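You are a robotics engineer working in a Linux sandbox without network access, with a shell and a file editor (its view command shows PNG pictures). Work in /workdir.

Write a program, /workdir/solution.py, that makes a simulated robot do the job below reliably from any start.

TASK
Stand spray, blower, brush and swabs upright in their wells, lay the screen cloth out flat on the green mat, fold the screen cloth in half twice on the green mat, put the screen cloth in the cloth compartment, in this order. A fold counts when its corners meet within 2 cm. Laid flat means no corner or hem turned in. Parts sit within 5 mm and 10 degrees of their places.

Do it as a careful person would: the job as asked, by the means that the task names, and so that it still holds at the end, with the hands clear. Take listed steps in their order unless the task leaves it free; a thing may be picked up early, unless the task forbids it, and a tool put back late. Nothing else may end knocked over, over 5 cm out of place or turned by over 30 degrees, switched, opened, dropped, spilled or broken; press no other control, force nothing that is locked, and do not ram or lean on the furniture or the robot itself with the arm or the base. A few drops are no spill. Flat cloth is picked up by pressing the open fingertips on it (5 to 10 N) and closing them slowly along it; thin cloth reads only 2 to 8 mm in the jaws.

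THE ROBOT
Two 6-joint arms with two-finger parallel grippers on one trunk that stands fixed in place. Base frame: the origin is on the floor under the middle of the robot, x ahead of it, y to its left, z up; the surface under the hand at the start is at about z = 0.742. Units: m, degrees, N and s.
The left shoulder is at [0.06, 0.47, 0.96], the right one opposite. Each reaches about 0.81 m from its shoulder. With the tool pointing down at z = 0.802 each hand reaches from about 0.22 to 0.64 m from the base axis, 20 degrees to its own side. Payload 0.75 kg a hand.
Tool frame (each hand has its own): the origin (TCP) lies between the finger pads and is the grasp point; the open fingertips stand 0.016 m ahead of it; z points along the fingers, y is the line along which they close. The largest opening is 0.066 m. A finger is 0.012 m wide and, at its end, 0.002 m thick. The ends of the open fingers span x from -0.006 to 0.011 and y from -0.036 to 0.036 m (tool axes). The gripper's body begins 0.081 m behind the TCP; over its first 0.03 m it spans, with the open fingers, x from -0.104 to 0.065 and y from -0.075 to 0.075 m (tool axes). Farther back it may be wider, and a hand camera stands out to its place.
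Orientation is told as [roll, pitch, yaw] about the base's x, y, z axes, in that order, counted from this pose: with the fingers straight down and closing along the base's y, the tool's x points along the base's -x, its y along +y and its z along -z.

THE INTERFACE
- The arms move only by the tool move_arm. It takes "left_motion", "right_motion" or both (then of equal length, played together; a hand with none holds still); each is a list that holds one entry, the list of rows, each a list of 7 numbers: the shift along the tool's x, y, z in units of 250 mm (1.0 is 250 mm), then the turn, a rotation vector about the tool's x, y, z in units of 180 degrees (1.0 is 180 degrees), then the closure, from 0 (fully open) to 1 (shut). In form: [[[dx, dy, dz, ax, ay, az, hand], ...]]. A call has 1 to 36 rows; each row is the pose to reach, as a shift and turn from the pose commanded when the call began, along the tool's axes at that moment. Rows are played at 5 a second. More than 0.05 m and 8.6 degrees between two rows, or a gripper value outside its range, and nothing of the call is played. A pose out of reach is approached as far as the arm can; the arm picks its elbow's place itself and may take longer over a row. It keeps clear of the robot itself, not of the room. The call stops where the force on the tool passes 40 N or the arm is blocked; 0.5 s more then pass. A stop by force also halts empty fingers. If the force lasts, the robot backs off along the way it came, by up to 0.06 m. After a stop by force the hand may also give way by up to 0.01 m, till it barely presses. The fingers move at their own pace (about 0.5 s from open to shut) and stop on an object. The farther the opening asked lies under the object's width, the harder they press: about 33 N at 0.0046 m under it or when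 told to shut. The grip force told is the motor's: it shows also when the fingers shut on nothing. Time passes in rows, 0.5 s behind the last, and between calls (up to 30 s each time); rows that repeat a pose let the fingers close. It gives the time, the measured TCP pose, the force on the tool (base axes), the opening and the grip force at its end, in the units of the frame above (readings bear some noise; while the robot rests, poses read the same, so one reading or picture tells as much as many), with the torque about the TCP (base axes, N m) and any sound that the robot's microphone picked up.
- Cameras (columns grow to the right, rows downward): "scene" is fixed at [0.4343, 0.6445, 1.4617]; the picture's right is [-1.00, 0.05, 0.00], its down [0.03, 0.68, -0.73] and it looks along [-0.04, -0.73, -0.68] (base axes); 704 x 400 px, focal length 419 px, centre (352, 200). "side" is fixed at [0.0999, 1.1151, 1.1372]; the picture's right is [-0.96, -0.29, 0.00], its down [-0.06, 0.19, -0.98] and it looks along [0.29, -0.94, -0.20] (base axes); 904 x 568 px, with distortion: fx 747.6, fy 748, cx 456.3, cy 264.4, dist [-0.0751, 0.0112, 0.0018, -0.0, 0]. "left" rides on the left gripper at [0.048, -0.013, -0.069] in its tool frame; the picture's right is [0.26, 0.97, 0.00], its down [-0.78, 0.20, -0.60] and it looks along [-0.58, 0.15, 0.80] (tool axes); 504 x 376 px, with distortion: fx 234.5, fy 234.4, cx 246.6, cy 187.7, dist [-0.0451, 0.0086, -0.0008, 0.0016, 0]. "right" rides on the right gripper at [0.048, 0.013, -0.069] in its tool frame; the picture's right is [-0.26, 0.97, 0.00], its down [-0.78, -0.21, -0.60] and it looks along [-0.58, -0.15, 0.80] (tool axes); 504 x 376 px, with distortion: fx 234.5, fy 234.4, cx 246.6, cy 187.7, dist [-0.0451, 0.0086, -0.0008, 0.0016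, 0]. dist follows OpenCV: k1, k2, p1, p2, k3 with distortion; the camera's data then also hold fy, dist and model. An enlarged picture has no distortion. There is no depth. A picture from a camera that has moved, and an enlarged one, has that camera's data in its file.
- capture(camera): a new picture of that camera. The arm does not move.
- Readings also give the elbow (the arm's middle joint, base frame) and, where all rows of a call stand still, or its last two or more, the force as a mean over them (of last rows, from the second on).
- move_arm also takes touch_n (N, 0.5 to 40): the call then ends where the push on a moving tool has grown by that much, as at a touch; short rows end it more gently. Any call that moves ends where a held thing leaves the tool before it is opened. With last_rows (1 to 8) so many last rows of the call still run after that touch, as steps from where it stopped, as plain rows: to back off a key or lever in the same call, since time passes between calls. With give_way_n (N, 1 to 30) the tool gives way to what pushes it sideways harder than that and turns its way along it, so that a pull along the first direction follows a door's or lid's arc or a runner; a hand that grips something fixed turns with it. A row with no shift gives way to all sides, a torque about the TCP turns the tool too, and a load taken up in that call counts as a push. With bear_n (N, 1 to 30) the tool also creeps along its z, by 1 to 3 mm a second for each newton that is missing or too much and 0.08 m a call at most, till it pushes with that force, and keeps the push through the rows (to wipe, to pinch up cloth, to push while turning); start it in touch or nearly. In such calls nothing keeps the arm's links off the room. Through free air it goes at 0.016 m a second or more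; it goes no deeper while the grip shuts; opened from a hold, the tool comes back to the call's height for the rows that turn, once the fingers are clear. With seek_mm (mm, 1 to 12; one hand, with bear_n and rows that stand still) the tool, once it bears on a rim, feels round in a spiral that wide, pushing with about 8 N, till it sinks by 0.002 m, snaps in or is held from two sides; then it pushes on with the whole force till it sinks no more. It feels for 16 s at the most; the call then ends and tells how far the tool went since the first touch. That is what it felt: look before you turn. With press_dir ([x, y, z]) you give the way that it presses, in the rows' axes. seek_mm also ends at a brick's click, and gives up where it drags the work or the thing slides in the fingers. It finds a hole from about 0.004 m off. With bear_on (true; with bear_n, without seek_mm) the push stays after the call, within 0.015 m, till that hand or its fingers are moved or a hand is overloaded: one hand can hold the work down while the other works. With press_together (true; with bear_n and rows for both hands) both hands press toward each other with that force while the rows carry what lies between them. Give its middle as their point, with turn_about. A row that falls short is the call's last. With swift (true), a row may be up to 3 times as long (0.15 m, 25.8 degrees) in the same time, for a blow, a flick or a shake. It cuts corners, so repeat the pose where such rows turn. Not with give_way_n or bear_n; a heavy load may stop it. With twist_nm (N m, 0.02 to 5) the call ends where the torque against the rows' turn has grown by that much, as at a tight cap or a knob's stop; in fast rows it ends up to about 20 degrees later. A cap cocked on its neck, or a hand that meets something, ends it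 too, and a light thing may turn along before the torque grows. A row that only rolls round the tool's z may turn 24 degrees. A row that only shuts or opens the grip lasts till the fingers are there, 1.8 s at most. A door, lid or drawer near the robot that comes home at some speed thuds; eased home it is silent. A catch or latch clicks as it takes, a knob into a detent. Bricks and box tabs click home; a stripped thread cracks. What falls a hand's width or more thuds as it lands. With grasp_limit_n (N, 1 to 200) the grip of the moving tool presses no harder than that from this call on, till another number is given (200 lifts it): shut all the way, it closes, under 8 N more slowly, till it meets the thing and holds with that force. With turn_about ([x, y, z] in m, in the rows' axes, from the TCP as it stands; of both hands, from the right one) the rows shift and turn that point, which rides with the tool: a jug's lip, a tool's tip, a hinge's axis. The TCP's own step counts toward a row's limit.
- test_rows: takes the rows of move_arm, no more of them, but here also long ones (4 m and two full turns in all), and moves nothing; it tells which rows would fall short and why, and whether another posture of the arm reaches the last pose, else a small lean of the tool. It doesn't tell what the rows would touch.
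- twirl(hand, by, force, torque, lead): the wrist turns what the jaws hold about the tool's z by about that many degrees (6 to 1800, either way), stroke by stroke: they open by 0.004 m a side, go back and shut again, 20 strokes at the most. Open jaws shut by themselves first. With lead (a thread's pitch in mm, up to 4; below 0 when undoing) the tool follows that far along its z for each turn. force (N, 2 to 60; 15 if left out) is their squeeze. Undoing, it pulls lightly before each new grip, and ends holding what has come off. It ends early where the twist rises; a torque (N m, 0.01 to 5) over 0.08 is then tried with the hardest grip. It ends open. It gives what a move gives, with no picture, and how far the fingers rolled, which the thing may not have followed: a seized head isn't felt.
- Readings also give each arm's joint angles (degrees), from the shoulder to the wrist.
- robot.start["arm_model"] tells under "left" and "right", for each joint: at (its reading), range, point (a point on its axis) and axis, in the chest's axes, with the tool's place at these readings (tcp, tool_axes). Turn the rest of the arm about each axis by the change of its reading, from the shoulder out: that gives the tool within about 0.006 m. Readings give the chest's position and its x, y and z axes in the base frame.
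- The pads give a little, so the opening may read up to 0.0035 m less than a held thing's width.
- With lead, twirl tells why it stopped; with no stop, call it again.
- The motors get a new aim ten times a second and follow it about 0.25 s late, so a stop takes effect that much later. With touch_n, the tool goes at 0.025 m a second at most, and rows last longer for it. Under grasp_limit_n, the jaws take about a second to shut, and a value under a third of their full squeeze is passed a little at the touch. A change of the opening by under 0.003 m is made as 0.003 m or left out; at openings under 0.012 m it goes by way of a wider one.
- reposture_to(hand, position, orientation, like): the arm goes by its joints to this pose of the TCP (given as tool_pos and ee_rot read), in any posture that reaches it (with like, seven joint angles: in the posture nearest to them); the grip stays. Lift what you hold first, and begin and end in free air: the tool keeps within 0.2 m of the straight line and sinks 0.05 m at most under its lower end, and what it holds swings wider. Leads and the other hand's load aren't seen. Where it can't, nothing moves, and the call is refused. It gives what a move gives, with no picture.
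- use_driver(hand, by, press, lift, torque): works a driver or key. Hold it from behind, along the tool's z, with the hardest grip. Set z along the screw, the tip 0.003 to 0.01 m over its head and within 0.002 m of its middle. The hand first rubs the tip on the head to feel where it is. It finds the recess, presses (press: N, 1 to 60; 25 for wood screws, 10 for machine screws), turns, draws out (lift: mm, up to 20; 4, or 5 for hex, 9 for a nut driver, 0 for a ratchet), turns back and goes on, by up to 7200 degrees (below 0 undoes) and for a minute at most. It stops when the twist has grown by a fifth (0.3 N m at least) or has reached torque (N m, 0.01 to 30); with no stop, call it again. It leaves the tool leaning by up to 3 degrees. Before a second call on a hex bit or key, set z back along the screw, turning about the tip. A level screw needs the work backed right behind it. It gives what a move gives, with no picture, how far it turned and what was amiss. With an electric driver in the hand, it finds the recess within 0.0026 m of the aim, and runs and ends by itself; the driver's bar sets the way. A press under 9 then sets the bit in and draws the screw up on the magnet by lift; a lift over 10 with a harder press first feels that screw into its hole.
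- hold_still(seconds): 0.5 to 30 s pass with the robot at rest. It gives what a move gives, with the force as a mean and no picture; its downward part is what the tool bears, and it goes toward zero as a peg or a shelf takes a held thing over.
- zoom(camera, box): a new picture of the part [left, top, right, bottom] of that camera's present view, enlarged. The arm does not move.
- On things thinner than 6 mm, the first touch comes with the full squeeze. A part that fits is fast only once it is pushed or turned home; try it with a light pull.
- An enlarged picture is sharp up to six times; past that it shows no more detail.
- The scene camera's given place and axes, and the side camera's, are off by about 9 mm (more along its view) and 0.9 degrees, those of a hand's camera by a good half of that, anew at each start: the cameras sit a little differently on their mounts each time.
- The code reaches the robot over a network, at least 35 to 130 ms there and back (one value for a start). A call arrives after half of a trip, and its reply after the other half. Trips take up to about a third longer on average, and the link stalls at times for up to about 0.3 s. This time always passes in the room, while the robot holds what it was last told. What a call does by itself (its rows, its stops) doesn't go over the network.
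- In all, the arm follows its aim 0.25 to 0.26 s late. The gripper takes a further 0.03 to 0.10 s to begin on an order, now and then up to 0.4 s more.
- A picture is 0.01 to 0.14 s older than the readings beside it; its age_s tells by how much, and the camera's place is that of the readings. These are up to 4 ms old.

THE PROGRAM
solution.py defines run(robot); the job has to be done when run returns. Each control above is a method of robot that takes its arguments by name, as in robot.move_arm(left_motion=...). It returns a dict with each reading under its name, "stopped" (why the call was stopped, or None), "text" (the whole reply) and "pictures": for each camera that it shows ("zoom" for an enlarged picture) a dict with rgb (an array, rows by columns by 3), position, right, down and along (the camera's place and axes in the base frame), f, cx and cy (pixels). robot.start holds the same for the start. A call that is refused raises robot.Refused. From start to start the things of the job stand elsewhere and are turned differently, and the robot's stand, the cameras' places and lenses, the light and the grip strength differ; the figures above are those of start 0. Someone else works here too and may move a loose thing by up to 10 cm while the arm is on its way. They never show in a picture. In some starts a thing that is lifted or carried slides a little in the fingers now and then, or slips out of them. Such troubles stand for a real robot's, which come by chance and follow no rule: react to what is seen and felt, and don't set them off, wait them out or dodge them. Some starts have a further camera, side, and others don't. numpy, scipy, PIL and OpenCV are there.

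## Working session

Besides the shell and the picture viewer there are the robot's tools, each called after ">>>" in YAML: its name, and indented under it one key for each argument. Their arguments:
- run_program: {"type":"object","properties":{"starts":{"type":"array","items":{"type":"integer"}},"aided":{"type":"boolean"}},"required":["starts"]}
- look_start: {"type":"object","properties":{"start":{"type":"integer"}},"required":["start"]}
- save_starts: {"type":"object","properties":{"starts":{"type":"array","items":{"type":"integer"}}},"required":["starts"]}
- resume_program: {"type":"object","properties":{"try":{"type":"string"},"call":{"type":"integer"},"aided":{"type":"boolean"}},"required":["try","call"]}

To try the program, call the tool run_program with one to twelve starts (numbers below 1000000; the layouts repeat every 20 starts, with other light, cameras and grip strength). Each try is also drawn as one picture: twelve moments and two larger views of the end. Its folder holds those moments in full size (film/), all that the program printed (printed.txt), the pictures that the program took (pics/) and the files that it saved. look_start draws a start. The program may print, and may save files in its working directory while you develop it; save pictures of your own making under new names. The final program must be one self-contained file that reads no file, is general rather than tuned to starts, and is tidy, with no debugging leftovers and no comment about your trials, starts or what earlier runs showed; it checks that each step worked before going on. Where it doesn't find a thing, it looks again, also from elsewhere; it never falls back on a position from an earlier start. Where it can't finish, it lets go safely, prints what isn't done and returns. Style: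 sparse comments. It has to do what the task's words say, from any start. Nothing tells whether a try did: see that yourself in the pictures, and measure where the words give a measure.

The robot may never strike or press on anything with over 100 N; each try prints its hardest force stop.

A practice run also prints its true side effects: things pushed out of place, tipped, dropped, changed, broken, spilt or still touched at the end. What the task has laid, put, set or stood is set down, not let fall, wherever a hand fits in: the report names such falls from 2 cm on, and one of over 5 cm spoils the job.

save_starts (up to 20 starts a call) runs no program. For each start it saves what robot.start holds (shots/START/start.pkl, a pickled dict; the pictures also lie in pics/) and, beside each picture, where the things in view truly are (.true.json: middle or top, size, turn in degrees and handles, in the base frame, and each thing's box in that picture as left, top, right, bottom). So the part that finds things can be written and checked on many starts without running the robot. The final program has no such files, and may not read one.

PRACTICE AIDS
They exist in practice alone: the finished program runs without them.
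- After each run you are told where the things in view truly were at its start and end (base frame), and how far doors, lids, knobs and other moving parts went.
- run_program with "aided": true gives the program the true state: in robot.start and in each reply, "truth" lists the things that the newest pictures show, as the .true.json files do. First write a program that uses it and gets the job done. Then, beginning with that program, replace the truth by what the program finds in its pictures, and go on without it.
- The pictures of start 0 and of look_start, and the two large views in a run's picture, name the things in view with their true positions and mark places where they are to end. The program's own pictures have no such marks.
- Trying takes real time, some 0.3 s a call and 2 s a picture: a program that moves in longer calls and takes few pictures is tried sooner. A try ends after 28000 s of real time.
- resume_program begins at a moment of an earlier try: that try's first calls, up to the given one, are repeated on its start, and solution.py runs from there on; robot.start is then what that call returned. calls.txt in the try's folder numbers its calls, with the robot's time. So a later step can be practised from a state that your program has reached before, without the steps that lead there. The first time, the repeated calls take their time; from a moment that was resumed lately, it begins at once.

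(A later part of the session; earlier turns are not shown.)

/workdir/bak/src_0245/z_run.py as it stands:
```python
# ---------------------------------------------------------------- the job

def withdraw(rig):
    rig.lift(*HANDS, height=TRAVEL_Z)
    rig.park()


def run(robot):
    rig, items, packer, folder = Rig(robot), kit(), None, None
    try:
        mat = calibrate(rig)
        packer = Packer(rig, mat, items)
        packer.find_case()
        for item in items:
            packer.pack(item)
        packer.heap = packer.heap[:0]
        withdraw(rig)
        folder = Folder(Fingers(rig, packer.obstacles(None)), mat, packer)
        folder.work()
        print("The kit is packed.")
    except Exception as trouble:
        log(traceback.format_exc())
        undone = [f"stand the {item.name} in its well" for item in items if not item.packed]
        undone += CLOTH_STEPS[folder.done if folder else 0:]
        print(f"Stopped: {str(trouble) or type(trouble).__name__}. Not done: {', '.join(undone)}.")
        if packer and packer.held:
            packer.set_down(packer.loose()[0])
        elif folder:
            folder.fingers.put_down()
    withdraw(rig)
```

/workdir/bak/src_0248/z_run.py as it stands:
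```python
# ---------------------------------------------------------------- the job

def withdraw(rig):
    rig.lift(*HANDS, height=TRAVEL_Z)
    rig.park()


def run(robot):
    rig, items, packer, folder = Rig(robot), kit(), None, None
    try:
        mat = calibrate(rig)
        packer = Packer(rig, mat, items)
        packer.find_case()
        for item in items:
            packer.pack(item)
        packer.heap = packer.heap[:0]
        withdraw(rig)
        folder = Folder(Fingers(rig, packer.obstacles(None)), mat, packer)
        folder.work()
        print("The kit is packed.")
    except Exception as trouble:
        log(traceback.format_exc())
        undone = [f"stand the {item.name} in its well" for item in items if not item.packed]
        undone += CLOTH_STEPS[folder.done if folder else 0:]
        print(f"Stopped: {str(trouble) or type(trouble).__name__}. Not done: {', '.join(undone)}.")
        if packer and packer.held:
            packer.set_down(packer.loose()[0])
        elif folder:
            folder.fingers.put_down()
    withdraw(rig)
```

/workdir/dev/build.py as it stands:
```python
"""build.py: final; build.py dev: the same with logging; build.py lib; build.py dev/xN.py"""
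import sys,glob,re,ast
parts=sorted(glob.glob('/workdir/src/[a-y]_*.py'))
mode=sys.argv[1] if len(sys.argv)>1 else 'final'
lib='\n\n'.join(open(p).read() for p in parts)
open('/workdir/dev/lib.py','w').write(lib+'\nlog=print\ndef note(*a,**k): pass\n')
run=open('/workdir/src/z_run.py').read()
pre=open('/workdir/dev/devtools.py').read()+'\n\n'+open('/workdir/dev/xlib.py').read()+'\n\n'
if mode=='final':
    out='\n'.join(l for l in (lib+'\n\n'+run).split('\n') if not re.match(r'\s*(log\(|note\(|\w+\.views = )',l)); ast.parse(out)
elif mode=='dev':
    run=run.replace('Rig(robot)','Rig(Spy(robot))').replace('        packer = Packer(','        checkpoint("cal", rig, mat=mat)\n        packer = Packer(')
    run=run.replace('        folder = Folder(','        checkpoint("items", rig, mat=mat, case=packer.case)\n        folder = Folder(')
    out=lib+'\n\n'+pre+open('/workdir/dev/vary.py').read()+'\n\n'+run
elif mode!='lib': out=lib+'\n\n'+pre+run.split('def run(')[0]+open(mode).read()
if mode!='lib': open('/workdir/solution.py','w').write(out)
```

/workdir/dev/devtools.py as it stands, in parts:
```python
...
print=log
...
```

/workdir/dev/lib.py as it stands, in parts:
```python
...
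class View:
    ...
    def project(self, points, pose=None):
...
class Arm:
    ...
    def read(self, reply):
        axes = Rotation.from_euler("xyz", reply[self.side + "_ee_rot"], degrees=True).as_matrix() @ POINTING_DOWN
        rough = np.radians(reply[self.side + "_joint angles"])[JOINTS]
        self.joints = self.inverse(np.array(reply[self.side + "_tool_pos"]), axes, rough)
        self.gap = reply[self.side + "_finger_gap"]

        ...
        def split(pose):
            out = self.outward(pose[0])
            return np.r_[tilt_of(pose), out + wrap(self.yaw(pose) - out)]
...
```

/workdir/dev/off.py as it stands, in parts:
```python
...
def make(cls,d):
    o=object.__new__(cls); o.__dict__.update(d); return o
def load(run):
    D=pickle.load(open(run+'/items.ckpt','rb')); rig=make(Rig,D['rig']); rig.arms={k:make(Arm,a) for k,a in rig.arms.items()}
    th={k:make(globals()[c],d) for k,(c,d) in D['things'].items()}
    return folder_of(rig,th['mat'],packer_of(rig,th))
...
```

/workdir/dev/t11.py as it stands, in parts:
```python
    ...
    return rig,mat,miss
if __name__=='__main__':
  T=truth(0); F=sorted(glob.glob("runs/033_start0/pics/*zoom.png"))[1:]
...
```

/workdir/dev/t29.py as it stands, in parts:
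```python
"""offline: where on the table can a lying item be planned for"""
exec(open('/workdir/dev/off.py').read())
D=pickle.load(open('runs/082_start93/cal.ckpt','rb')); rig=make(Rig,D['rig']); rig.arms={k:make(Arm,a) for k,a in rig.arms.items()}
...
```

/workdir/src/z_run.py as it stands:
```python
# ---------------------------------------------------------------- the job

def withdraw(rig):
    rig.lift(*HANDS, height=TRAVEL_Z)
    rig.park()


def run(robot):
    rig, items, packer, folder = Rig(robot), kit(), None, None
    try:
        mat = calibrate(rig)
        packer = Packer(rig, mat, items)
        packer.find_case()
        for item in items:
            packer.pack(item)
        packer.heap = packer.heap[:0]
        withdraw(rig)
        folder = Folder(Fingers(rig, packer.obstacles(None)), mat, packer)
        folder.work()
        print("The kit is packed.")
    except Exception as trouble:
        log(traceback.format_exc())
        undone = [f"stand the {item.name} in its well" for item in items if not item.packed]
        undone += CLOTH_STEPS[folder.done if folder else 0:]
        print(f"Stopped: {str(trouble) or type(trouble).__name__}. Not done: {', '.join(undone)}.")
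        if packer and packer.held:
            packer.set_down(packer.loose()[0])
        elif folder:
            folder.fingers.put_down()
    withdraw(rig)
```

```bash
cd /workdir && cat src/a_geometry.py | sed -n 1,206p; cat src/e_sheet.py
```

```text
"""Packs a cleaning kit: four upright items into their wells, then the cloth, flattened and folded twice."""
import contextlib
import itertools
from collections import namedtuple

import cv2
import numpy as np
from scipy.ndimage import gaussian_filter, map_coordinates
from scipy.optimize import least_squares
from scipy.spatial import cKDTree
from scipy.spatial.transform import Rotation

HANDS = ("left", "right")
TABLE_Z = 0.740
MAT_Z = 0.742
UP = np.array([0.0, 0.0, 1.0])
POINTING_DOWN = np.diag([-1.0, 1.0, -1.0])
JAW = 0.066
TIP = 0.016


class GiveUp(Exception):
    """A step could not be done."""


class Lost(Exception):
    """A thing is not where it should be, on the table or in a hand."""


class Moved(Lost):
    """An item has been seen in another place."""


# ---------------------------------------------------------------- geometry

def norm(v):
    return np.linalg.norm(v, axis=-1)


def unit(v):
    v = np.asarray(v, float)
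    return v / np.maximum(norm(v), 1e-12)[..., None]


def rotation(vector):
    return cv2.Rodrigues(np.asarray(vector, float))[0]


def turn_between(a, b):
    """Rotation vector, in base axes, that takes orientation a to b."""
    return Rotation.from_matrix(b @ a.T).as_rotvec()


def yawed(degrees):
    return rotation(UP * np.radians(degrees))


def facing(heading, lean=0.0, spin=0.0):
    """Fingers down, rolled by spin, then leaning towards the heading."""
    return yawed(heading) @ rotation([0, -np.radians(lean), 0]) @ yawed(spin) @ POINTING_DOWN


def tilt_of(pose):
    """Rotation vector that takes fingers pointing down to those of the pose."""
    axis = np.cross(-UP, pose[1][:, 2])
    return unit(axis) * np.arctan2(norm(axis), -pose[1][2, 2])


def lean_of(pose):
    return np.degrees(norm(tilt_of(pose)))


def raised(pose, height):
    return pose[0] + height * UP, pose[1]


def tip_of(pose):
    return pose[0] + TIP * pose[1][:, 2]


def bearing(v):
    return np.degrees(np.arctan2(v[1], v[0]))


def towards(degrees):
    return np.array([np.cos(np.radians(degrees)), np.sin(np.radians(degrees))])


def wrap(degrees, period=360.0):
    return (degrees + period / 2) % period - period / 2


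def at(xy, z):
    return np.array([xy[0], xy[1], z], float)


def left_of(v):
    return np.stack([-v[..., 1], v[..., 0]], -1)


def blobs(mask, least=1):
    """Connected parts of a mask, largest first."""
    _, labels, stats, _ = cv2.connectedComponentsWithStats(mask.astype(np.uint8))
    order = 1 + np.argsort(-stats[1:, cv2.CC_STAT_AREA])
    return [labels == k for k in order if stats[k, cv2.CC_STAT_AREA] >= least]


def morph(mask, operation, size):
    kernel = cv2.getStructuringElement(cv2.MORPH_ELLIPSE, (size, size))
    return cv2.morphologyEx(mask.astype(np.uint8), operation, kernel) > 0


def sample(image, pixels, outside=np.nan):
    where = np.moveaxis(np.asarray(pixels)[..., ::-1], -1, 0)
    return map_coordinates(image, where, order=1, cval=outside)


class View:
    """A picture and the pose of the camera that took it."""

    def __init__(self, picture):
        self.rgb, self.cache = picture["rgb"], {}
        self.size = np.array(self.rgb.shape[1::-1])
        self.focal = np.array([picture["f"], picture.get("fy", picture["f"])])
        self.centre = np.array([picture["cx"], picture["cy"]]) - 0.5
        self.dist = np.asarray(picture.get("dist", np.zeros(5)), float)
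        u, _, v = np.linalg.svd(np.array([picture["right"], picture["down"], picture["along"]]).T)
        self.told = (np.array(picture["position"], float), u @ v)
        self.position, self.axes = self.told

    def project(self, points, pose=None):
        position, axes = pose or (self.position, self.axes)
        c = (np.asarray(points) - position) @ axes
        depth = np.maximum(c[..., 2], 1e-4)
        x, y = c[..., 0] / depth, c[..., 1] / depth
        k1, k2, p1, p2, k3 = self.dist
        r = np.minimum(x * x + y * y, 3.0)
        s = 1 + r * (k1 + r * (k2 + r * k3))
        near = r < 3.0
        xd = x * s + near * (2 * p1 * x * y + p2 * (r + 2 * x * x))
        yd = y * s + near * (p1 * (r + 2 * y * y) + 2 * p2 * x * y)
        return np.stack([xd, yd], -1) * self.focal + self.centre

    def rays(self, pixels):
        pixels = np.asarray(pixels, float)
        flat = ((pixels - self.centre) / self.focal).reshape(-1, 1, 2)
        flat = cv2.undistortPoints(flat, np.eye(3), self.dist).reshape(pixels.shape)
        return unit(np.concatenate([flat, np.ones(flat.shape[:-1] + (1,))], -1) @ self.axes.T)

    def on_plane(self, pixels, z):
        rays = self.rays(pixels)
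        return self.position + rays * ((z - self.position[2]) / np.minimum(rays[..., 2:], -1e-3))

    def scale(self, point):
        """Pixels to the metre at this point."""
        return self.focal[0] / norm(point - self.position)

    def inside(self, pixels, margin=0):
        return np.all((pixels >= margin) & (pixels <= self.size - 1 - margin), -1)

    def shows(self, points):
        """Whether points are in the picture and not behind an arm or the camera's own fingers."""
        rays = unit(points - self.position)
        free = self.inside(self.project(points), 2)
        for centre, radius in self.balls:
            free &= rays @ (centre - self.position) < np.sqrt(max(norm(centre - self.position) ** 2 - radius ** 2, 0))
        if self.tool is not None:
            eye, rays = (self.position - self.tool[0]) @ self.tool[1], rays @ self.tool[1]
            depth = (points - self.tool[0]) @ self.tool[1][:, 2]
            for back in np.linspace(0, 0.075, 22):
                p = eye + rays * ((TIP + 0.003 - back - eye[2]) / np.maximum(rays[..., 2:], 0.01))
                beyond = abs(p[..., 1]) - self.gap / 2
                free &= ((depth < p[..., 2]) | (abs(p[..., 0] - 0.001) > 0.009 + 0.2 * back)
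                         | (beyond < -0.0015) | (beyond > 0.008 + 0.6 * back))
        return free

    def logs(self, blur):
        if blur not in self.cache:
            self.cache[blur] = cv2.split(np.log(cv2.GaussianBlur(self.rgb.astype(np.float32), (0, 0), blur) + 3))
        return self.cache[blur]

    def colours(self, blur=0.8):
        """Log brightness and the log ratios red/green and blue/green."""
        red, green, blue = self.logs(blur)
        return (red + green + blue) / 3, red - green, blue - green


class Raster:
    """A grid on a level plane, onto which views are warped. Rows run along x, columns along y."""

    def __init__(self, low, high, step):
        self.low, self.step = np.asarray(low, float), step
        self.shape = tuple(np.ceil((np.asarray(high) - self.low) / step).astype(int))
        self.xy = self.low + np.moveaxis(np.indices(self.shape), 0, -1) * step

    def warp(self, view, image, z, outside=0):
        pixels = view.project(np.dstack([self.xy, np.full(self.shape, z)]))
        pixels = np.clip(pixels, -1e4, 1e4).astype(np.float32)
        return cv2.remap(image.astype(np.float32), pixels, None, cv2.INTER_LINEAR, borderValue=[outside] * 3)

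    def cells(self, xy):
        """Points as (column, row), the order that OpenCV uses."""
        return ((np.asarray(xy)[..., :2] - self.low) / self.step)[..., ::-1]

    def points(self, cells):
        return self.low + np.asarray(cells, float)[..., ::-1] * self.step
# ---------------------------------------------------------------- seeing the cloth

CLOTH = 0.294
CLOTH_Z = MAT_Z + 0.001
# How far outside the hem its outline is seen.
HALO = 0.0025
CLEAN = 1.0
# A pinch leaves a crease that would turn a corner up, so it is made this far along a hem, and just inside it.
DEEP = 0.0445
INSET = 0.0175


def yellowness(view):
    """Above 0.5 on the cloth, in its shadows and its sheen too."""
    _, red, blue = view.colours(0.6)
    hue, logs = (red > -0.05) & (red < 0.6), view.logs(0.6)
    chroma, sure = np.exp(logs[0]) - np.exp(logs[2]), hue & (red - blue > 1.0)
    level = np.median(chroma[sure]) if sure.sum() > 50 else np.inf
    return hue * np.maximum((red - blue) / 2.0, 1.2 * chroma / level).clip(0, 1)


class Hold:
    """A place on the cloth's outline, with the way into the cloth."""

    def __init__(self, point, inward=None, flaw=0.0):
        self.point, self.inward, self.flaw = point, inward, flaw

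    def spots(self, toward=None):
        return [] if self.inward is None else [(0.0, self.point + 0.007 * self.inward, self.inward)]


class Vertex:
    """A convex bend of the cloth's outline, with the two edges that leave it. Their first few points are skipped."""

    def __init__(self, outline, index, skip=4):
        self.tip = outline[index]
        self.edges, anchors, runs = [], [], []
        for way in (-1, 1):
            points = outline[(index + way * np.arange(skip, len(outline) // 2)) % len(outline)]
            middle = points[:16].mean(0)
            along = np.linalg.svd(points[:16] - middle)[2][0]
            along *= np.sign(along @ (middle - self.tip))
            reach = (points - self.tip) @ along
            astray = abs((points - middle) @ left_of(along)) > 0.004 + 0.1 * reach
            self.edges.append(along)
            anchors.append(middle)
            runs.append(reach[np.argmax(np.r_[astray[1:], True])])
        self.inward = unit(sum(self.edges))
        self.angle = np.degrees(np.arccos(np.clip(self.edges[0] @ self.edges[1], -1, 1)))
        normals = left_of(np.array(self.edges))
        self.normals = normals * np.sign(normals @ self.inward)[:, None]
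        self.point = self.tip
        if 50 < self.angle < 130:
            self.point = np.linalg.solve(self.normals, (self.normals * anchors).sum(1))
        self.blunt = norm(self.point - self.tip)
        self.flaw = abs(self.angle - 90) / 25 + self.blunt / (0.02 + 0.00125 * skip) + max(0.0, 1 - min(runs) / 0.09)

    def spots(self, toward=None):
        """Places to pinch, as (cost, middle, way of closing); the best closes across the way to the other hand."""
        return [(0.0 if toward is None else 4 * abs(edge @ unit(toward)), self.point + DEEP * edge + INSET * normal, edge)
                for edge, normal in zip(self.edges, self.normals)]


class Sheet:
    """The cloth's outline on the table."""

    def __init__(self, grid, mask, z):
        cells = max(cv2.findContours(mask.astype(np.uint8), cv2.RETR_EXTERNAL, cv2.CHAIN_APPROX_NONE)[0], key=len)
        rough = gaussian_filter(grid.points(cells[:, 0]), (1.2, 0), mode="wrap")
        rough = np.vstack([rough, rough[:1]])
        length = np.r_[0, np.cumsum(norm(np.diff(rough, axis=0)))]
        outline = np.stack([np.interp(np.arange(0, length[-1], 0.002), length, c) for c in rough.T], -1)
        area = (left_of(outline) * np.roll(outline, -1, 0)).sum() / 2
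        self.grid, self.mask, self.z = grid, mask, z
        self.outline, self.area = outline[::1 if area > 0 else -1], abs(area)
        self.centre = grid.xy[mask].mean(0)
        self.box = Rectangle.around(self.outline)
        self.normals = left_of(unit(np.roll(self.outline, -4, 0) - np.roll(self.outline, 4, 0)))
        self.bend, peaks = self.bends(10, 28)
        self.vertices = [Vertex(self.outline, k) for k in peaks]
        for k in self.bends(30, 55)[1] if self.area > 0.6 * CLOTH ** 2 else ():
            blunt = Vertex(self.outline, k, 14)
            others = [v for v in self.vertices if norm(v.tip - blunt.tip) > 0.035]
            if blunt.flaw < CLEAN and all(v in others or v.flaw >= CLEAN for v in self.vertices):
                blunt.flaw = (blunt.flaw + CLEAN) / 2
                self.vertices = others + [blunt]

    def bends(self, reach, least):
        """How much the outline turns within so many points of each, and where it does so most."""
        before = self.outline - np.roll(self.outline, reach, 0)
        after = np.roll(before, -reach, 0)
        bend = np.degrees(np.arctan2((left_of(before) * after).sum(1), (before * after).sum(1)))
        return bend, np.flatnonzero((bend > least) & (bend == np.max([np.roll(bend, k) for k in range(-reach, reach + 1)], 0)))

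    def nearest(self, point):
        return min(self.vertices, key=lambda v: norm(v.point - point))

    def holds(self, clear=0.045):
        """The clean corners, and places on smooth stretches of the outline."""
        smooth = (abs(self.bend) < 20) & self.covers(self.outline + 0.032 * self.normals)
        for vertex in self.vertices:
            smooth &= norm(self.outline - vertex.tip) > (clear if vertex.angle < 130 else 0.7 * clear)
        return [v for v in self.vertices if v.flaw < CLEAN] + [
            Hold(self.outline[k], self.normals[k], CLEAN + abs(self.bend[k]) / 40) for k in np.flatnonzero(smooth)[::5]]

    def covers(self, points):
        return sample(np.float32(self.mask), self.grid.cells(points), 0) > 0.5

    def shift_in(self, view, spot, reach):
        """How far the outline near a spot lies from where it was, by a closer view."""
        near = (norm(self.outline - spot) < 0.07) & view.shows(np.c_[self.outline, np.full(len(self.outline), self.z)])
        tries = np.mgrid[-reach:reach + 1e-4:0.001, -reach:reach + 1e-4:0.001].reshape(2, -1).T
        yellow = cv2.GaussianBlur(np.float32(yellowness(view) > 0.5), (0, 0), 1.5)
        inner, outer = (self.outline[near] + tries[:, None] + step * self.normals[near] for step in (0.0025, -0.0025))
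        inner, outer = (sample(yellow, view.project(np.dstack([xy, np.full(xy.shape[:2], self.z)])), 0) for xy in (inner, outer))
        rating = (inner - outer).sum(1) / (near.sum() + 3) - 0.12 * norm(tries) / reach
        log("shift", tries[rating.argmax()], round(rating.max(), 2), near.sum())
        if rating.max() < 0.22:
            raise Lost
        return tries[rating.argmax()]

    def gap_to(self, points):
        return norm(np.asarray(points)[..., None, :] - self.outline).min(-1)

    def corners(self):
        """Where straight lines through its sides meet, as [near, far][right, left]; or None."""
        local, half, lines = self.box.local(self.outline), self.box.size / 2, []
        for axis, sign in itertools.product((0, 1), (-1, 1)):
            side = local[(sign * local[:, axis] > half[axis] - 0.03) & (abs(local[:, 1 - axis]) < half[1 - axis] - 0.032)]
            if len(side) < 20:
                return None
            slope, offset = np.polyfit(side[:, 1 - axis], side[:, axis], 1)
            lines.append(np.r_[np.roll([1, -slope], axis), offset])
        return self.box.point([[np.linalg.solve([a[:2], b[:2]], [a[2], b[2]]) for b in lines[2:]] for a in lines[:2]])

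    def misfit(self, depth, width):
        """How far it is from a full rectangle of this size along x and y: by its sides' lengths, and by their bends."""
        corners = self.corners()
        if corners is None:
            return np.inf, np.inf
        ring = corners.reshape(4, 2)[[0, 2, 3, 1]]
        lengths = norm(np.roll(ring, -1, 0) - ring) - 2 * HALO - (depth, width, depth, width)
        rim = np.linspace(ring, np.roll(ring, -1, 0), 100).reshape(-1, 2)
        gaps = norm(rim[:, None] - self.outline)
        return abs(lengths).max(), max(gaps.min(0).max(), gaps.min(1).max())


def sheet_in(views, z):
    """The cloth where all hand cameras that see a place show it, or None. The scene camera fills in the rest."""
    grid = Raster((0.12, -0.75), (0.85, 0.55), 0.0015)
    points = np.dstack([grid.xy, np.full(grid.shape, z)])[::3, ::3]
    yellow = np.array([grid.warp(view, yellowness(view), z) > 0.5 for view in views])
    shown = np.array([cv2.resize(view.shows(points).astype(np.uint8), grid.shape[::-1]) > 0 for view in views[:-1]])
    mask = np.where(shown.any(0), (yellow[:-1] | ~shown).all(0), yellow.any(0))
    parts = blobs(morph(mask, cv2.MORPH_CLOSE, 5), 1000)
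    return Sheet(grid, parts[0], z) if parts else None


def see_cloth(rig, around, sides=HANDS, distance=0.48, z=CLOTH_Z):
    """Looks at the cloth with these hands, and again from elsewhere if it is not where it was thought."""
    for elsewhere in ((0.38, 0.15), (0.45, -0.15), (0.42, -0.4), (0.55, 0.2), (0.42, 0.0)):
        rig.lift(*sides, height=0.9)
        rig.move(speed=0.22, closures=dict.fromkeys(sides, 0.0),
                 **{side: rig.vantage(side, at(around, z), distance) for side in sides})
        region = at(around, z) + 0.25 * np.array(list(itertools.product((-1, 1), (-1, 1), (0,))))
        views = [rig.look(side) for side in sides] + [rig.look_at("scene", region, 1.0)]
        sheet = sheet_in(views, z)
        if sheet and norm(sheet.centre - around) < 0.13:
            sheet.views = views
            return sheet
        around = sheet.centre if sheet else np.array(elsewhere)
    raise GiveUp("the cloth was not found")
```

```bash
cd /workdir && cat dev/off.py | head -40; grep -n -B3 -A6 "STROKE case" runs/130_start144/log.txt | cut -c1-250 | head -40; grep -n -i "force\|stop" runs/130_start144/calls.txt | head; ls runs/130_start144 | tail -32; sed -n 484,500p runs/130_start144/calls.txt | cut -c1-260
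```

```text
"""offline helpers: a Folder with no robot, from a run's checkpoint and stored looks"""
import sys,pickle,time,glob
sys.path.insert(0,'/workdir/dev')
src=open('/workdir/dev/lib.py').read()+'\n'+open('/workdir/dev/xlib.py').read()
exec(src); np.set_printoptions(linewidth=200, suppress=True, precision=3)
def make(cls,d):
    o=object.__new__(cls); o.__dict__.update(d); return o
def load(run):
    D=pickle.load(open(run+'/items.ckpt','rb')); rig=make(Rig,D['rig']); rig.arms={k:make(Arm,a) for k,a in rig.arms.items()}
    th={k:make(globals()[c],d) for k,(c,d) in D['things'].items()}
    return folder_of(rig,th['mat'],packer_of(rig,th))
def sheet_of(f):
    vs,t=pickle.load(open(f,'rb')); vs=[make(View,v) for v in vs]; s=sheet_in(vs,CLOTH_Z); s.views=vs; return s,t
154-case [ 0.421 -0.449] -0.8595778864267771 0.768 0.7834369886561413
155-n20_stowed c 487 t 888.2 w 1637 [[0.452, -0.387, 0.756], [0.449, -0.373, 0.748], [0.452, -0.376, 0.748], [0.449, -0.376, 0.747]] 0.27 PACKET max 16 [[2, -9, 14], [-2, 5, 6], [2, 2, 6], [-2, 2, 5]] top 23 [0.0659, 0.0659] ('area 0.255', [0.152, 0.
156-CLOSE 3 case base [450, -376, 748] [[-2, 0, 5], [2, 0, 6], [-2, 3, 6], [2, -11, 14]] max 16 centre [0.386, -0.452, 0.748] w 1643
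157:STROKE case [-1.1 11. ] force 1.5 lean 9 yaw 90
158-  settled [('right', array([ 1. , -0.1,  1. ]), array([-0.1, -0.1, -0.2,  0.1,  0.2, -0.1]), True)]
159-   [497] move_arm stopped: stopped in row 3 (right hand): the force on the tool passed its limit at 40 N (the readings are from after the stop); the commanded pose is now the measured one
160-CLOSE 4 case base [451, -376, 747] [[-1, 0, 4], [1, 0, 6], [-1, 3, 6], [0, -10, 13]] max 15 centre [0.386, -0.452, 0.748] w 1669
161:STROKE case [ 0. 10.] force 1.5 lean 9 yaw 90
162-  settled [('right', array([ 0.5, -0.2,  1. ]), array([ 0. , -0.1, -0. , -0.2,  0.1,  0.3]), True)]
163-   stroked [-1.8  6. ] 7.1
164-   stroked [-1.6  9.8] 7.0
165-CLOSE 5 case base [450, -372, 746] [[-1, -3, 3], [1, 3, 5], [-2, 7, 5], [-2, -5, 12]] max 14 centre [0.386, -0.447, 0.748] w 1710
166-off [-0.002 -0.002] 5.43448328193459 (np.float64(0.011259773730207118), np.float64(0.0058759436947483454))
167-The kit is packed.
n02_look.png
n03_look.pkl
n03_look.png
n04_look.pkl
n04_look.png
n05_look.pkl
n05_look.png
n06_hung.png
n07_look.pkl
n07_look.png
n08_hung.png
n09_look.pkl
n09_look.png
n10_hung.png
n11_look.pkl
n11_look.png
n12_hung.png
n13_look.pkl
n13_look.png
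n14_scooped.png
n15_flipped.png
n16_look.pkl
n16_look.png
n17_look.pkl
n17_look.png
n18_scooped.png
n19_inside.png
n20_stowed.pkl
n20_stowed.png
pics
printed.txt
solution.py
484 886.4 s move_arm
485 888.2 s move_arm
486 888.3 s capture
487 892.0 s capture
488 896.0 s move_arm
489 897.9 s move_arm
490 897.9 s zoom
491 898.1 s capture
492 902.2 s move_arm
493 904.2 s move_arm
494 905.2 s move_arm
495 906.8 s move_arm
496 908.0 s move_arm
497 909.1 s move_arm
498 910.1 s move_arm
499 911.3 s move_arm
500 912.2 s reposture_to
```

```bash
cd /workdir && python3 dev/build.py lib >/dev/null; cat > /tmp/cl.py <<'E'
exec(open('/workdir/dev/off.py').read())
import os
def closes(pat='runs/130_*/c*.pkl'):
    out=[]
    for f in sorted(glob.glob('/workdir/'+pat)):
        v,k,b,t=pickle.load(open(f,'rb')); v=make(View,v); b=make(Rectangle,b)
        out.append((f.split('start')[1].replace('.pkl',''),v,k,b,t))
    return out
if __name__=='__main__':
    C=closes(); tiles=[]
    for name,v,k,b,t in C:
        im=v.rgb.copy()[:,:,::-1].copy()
        for p,c in zip(v.project(k),[(255,0,0),(255,255,0),(0,160,0),(0,0,255)]): cv2.circle(im,tuple(np.int32(p)),3,c,-1)
        cv2.putText(im,name,(5,20),0,.6,(255,255,255),2); tiles.append(im)
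    print(len(tiles),tiles[0].shape)
    for n in range(0,len(tiles),12):
        T=tiles[n:n+12]; T+= [T[0]*0]*(-len(T)%4)
        cv2.imwrite('/tmp/cl%d.png'%(n//12),np.vstack([np.hstack(T[i:i+4]) for i in range(0,len(T),4)]))
E
python3 /tmp/cl.py
```

```text
38 (376, 504, 3)
```

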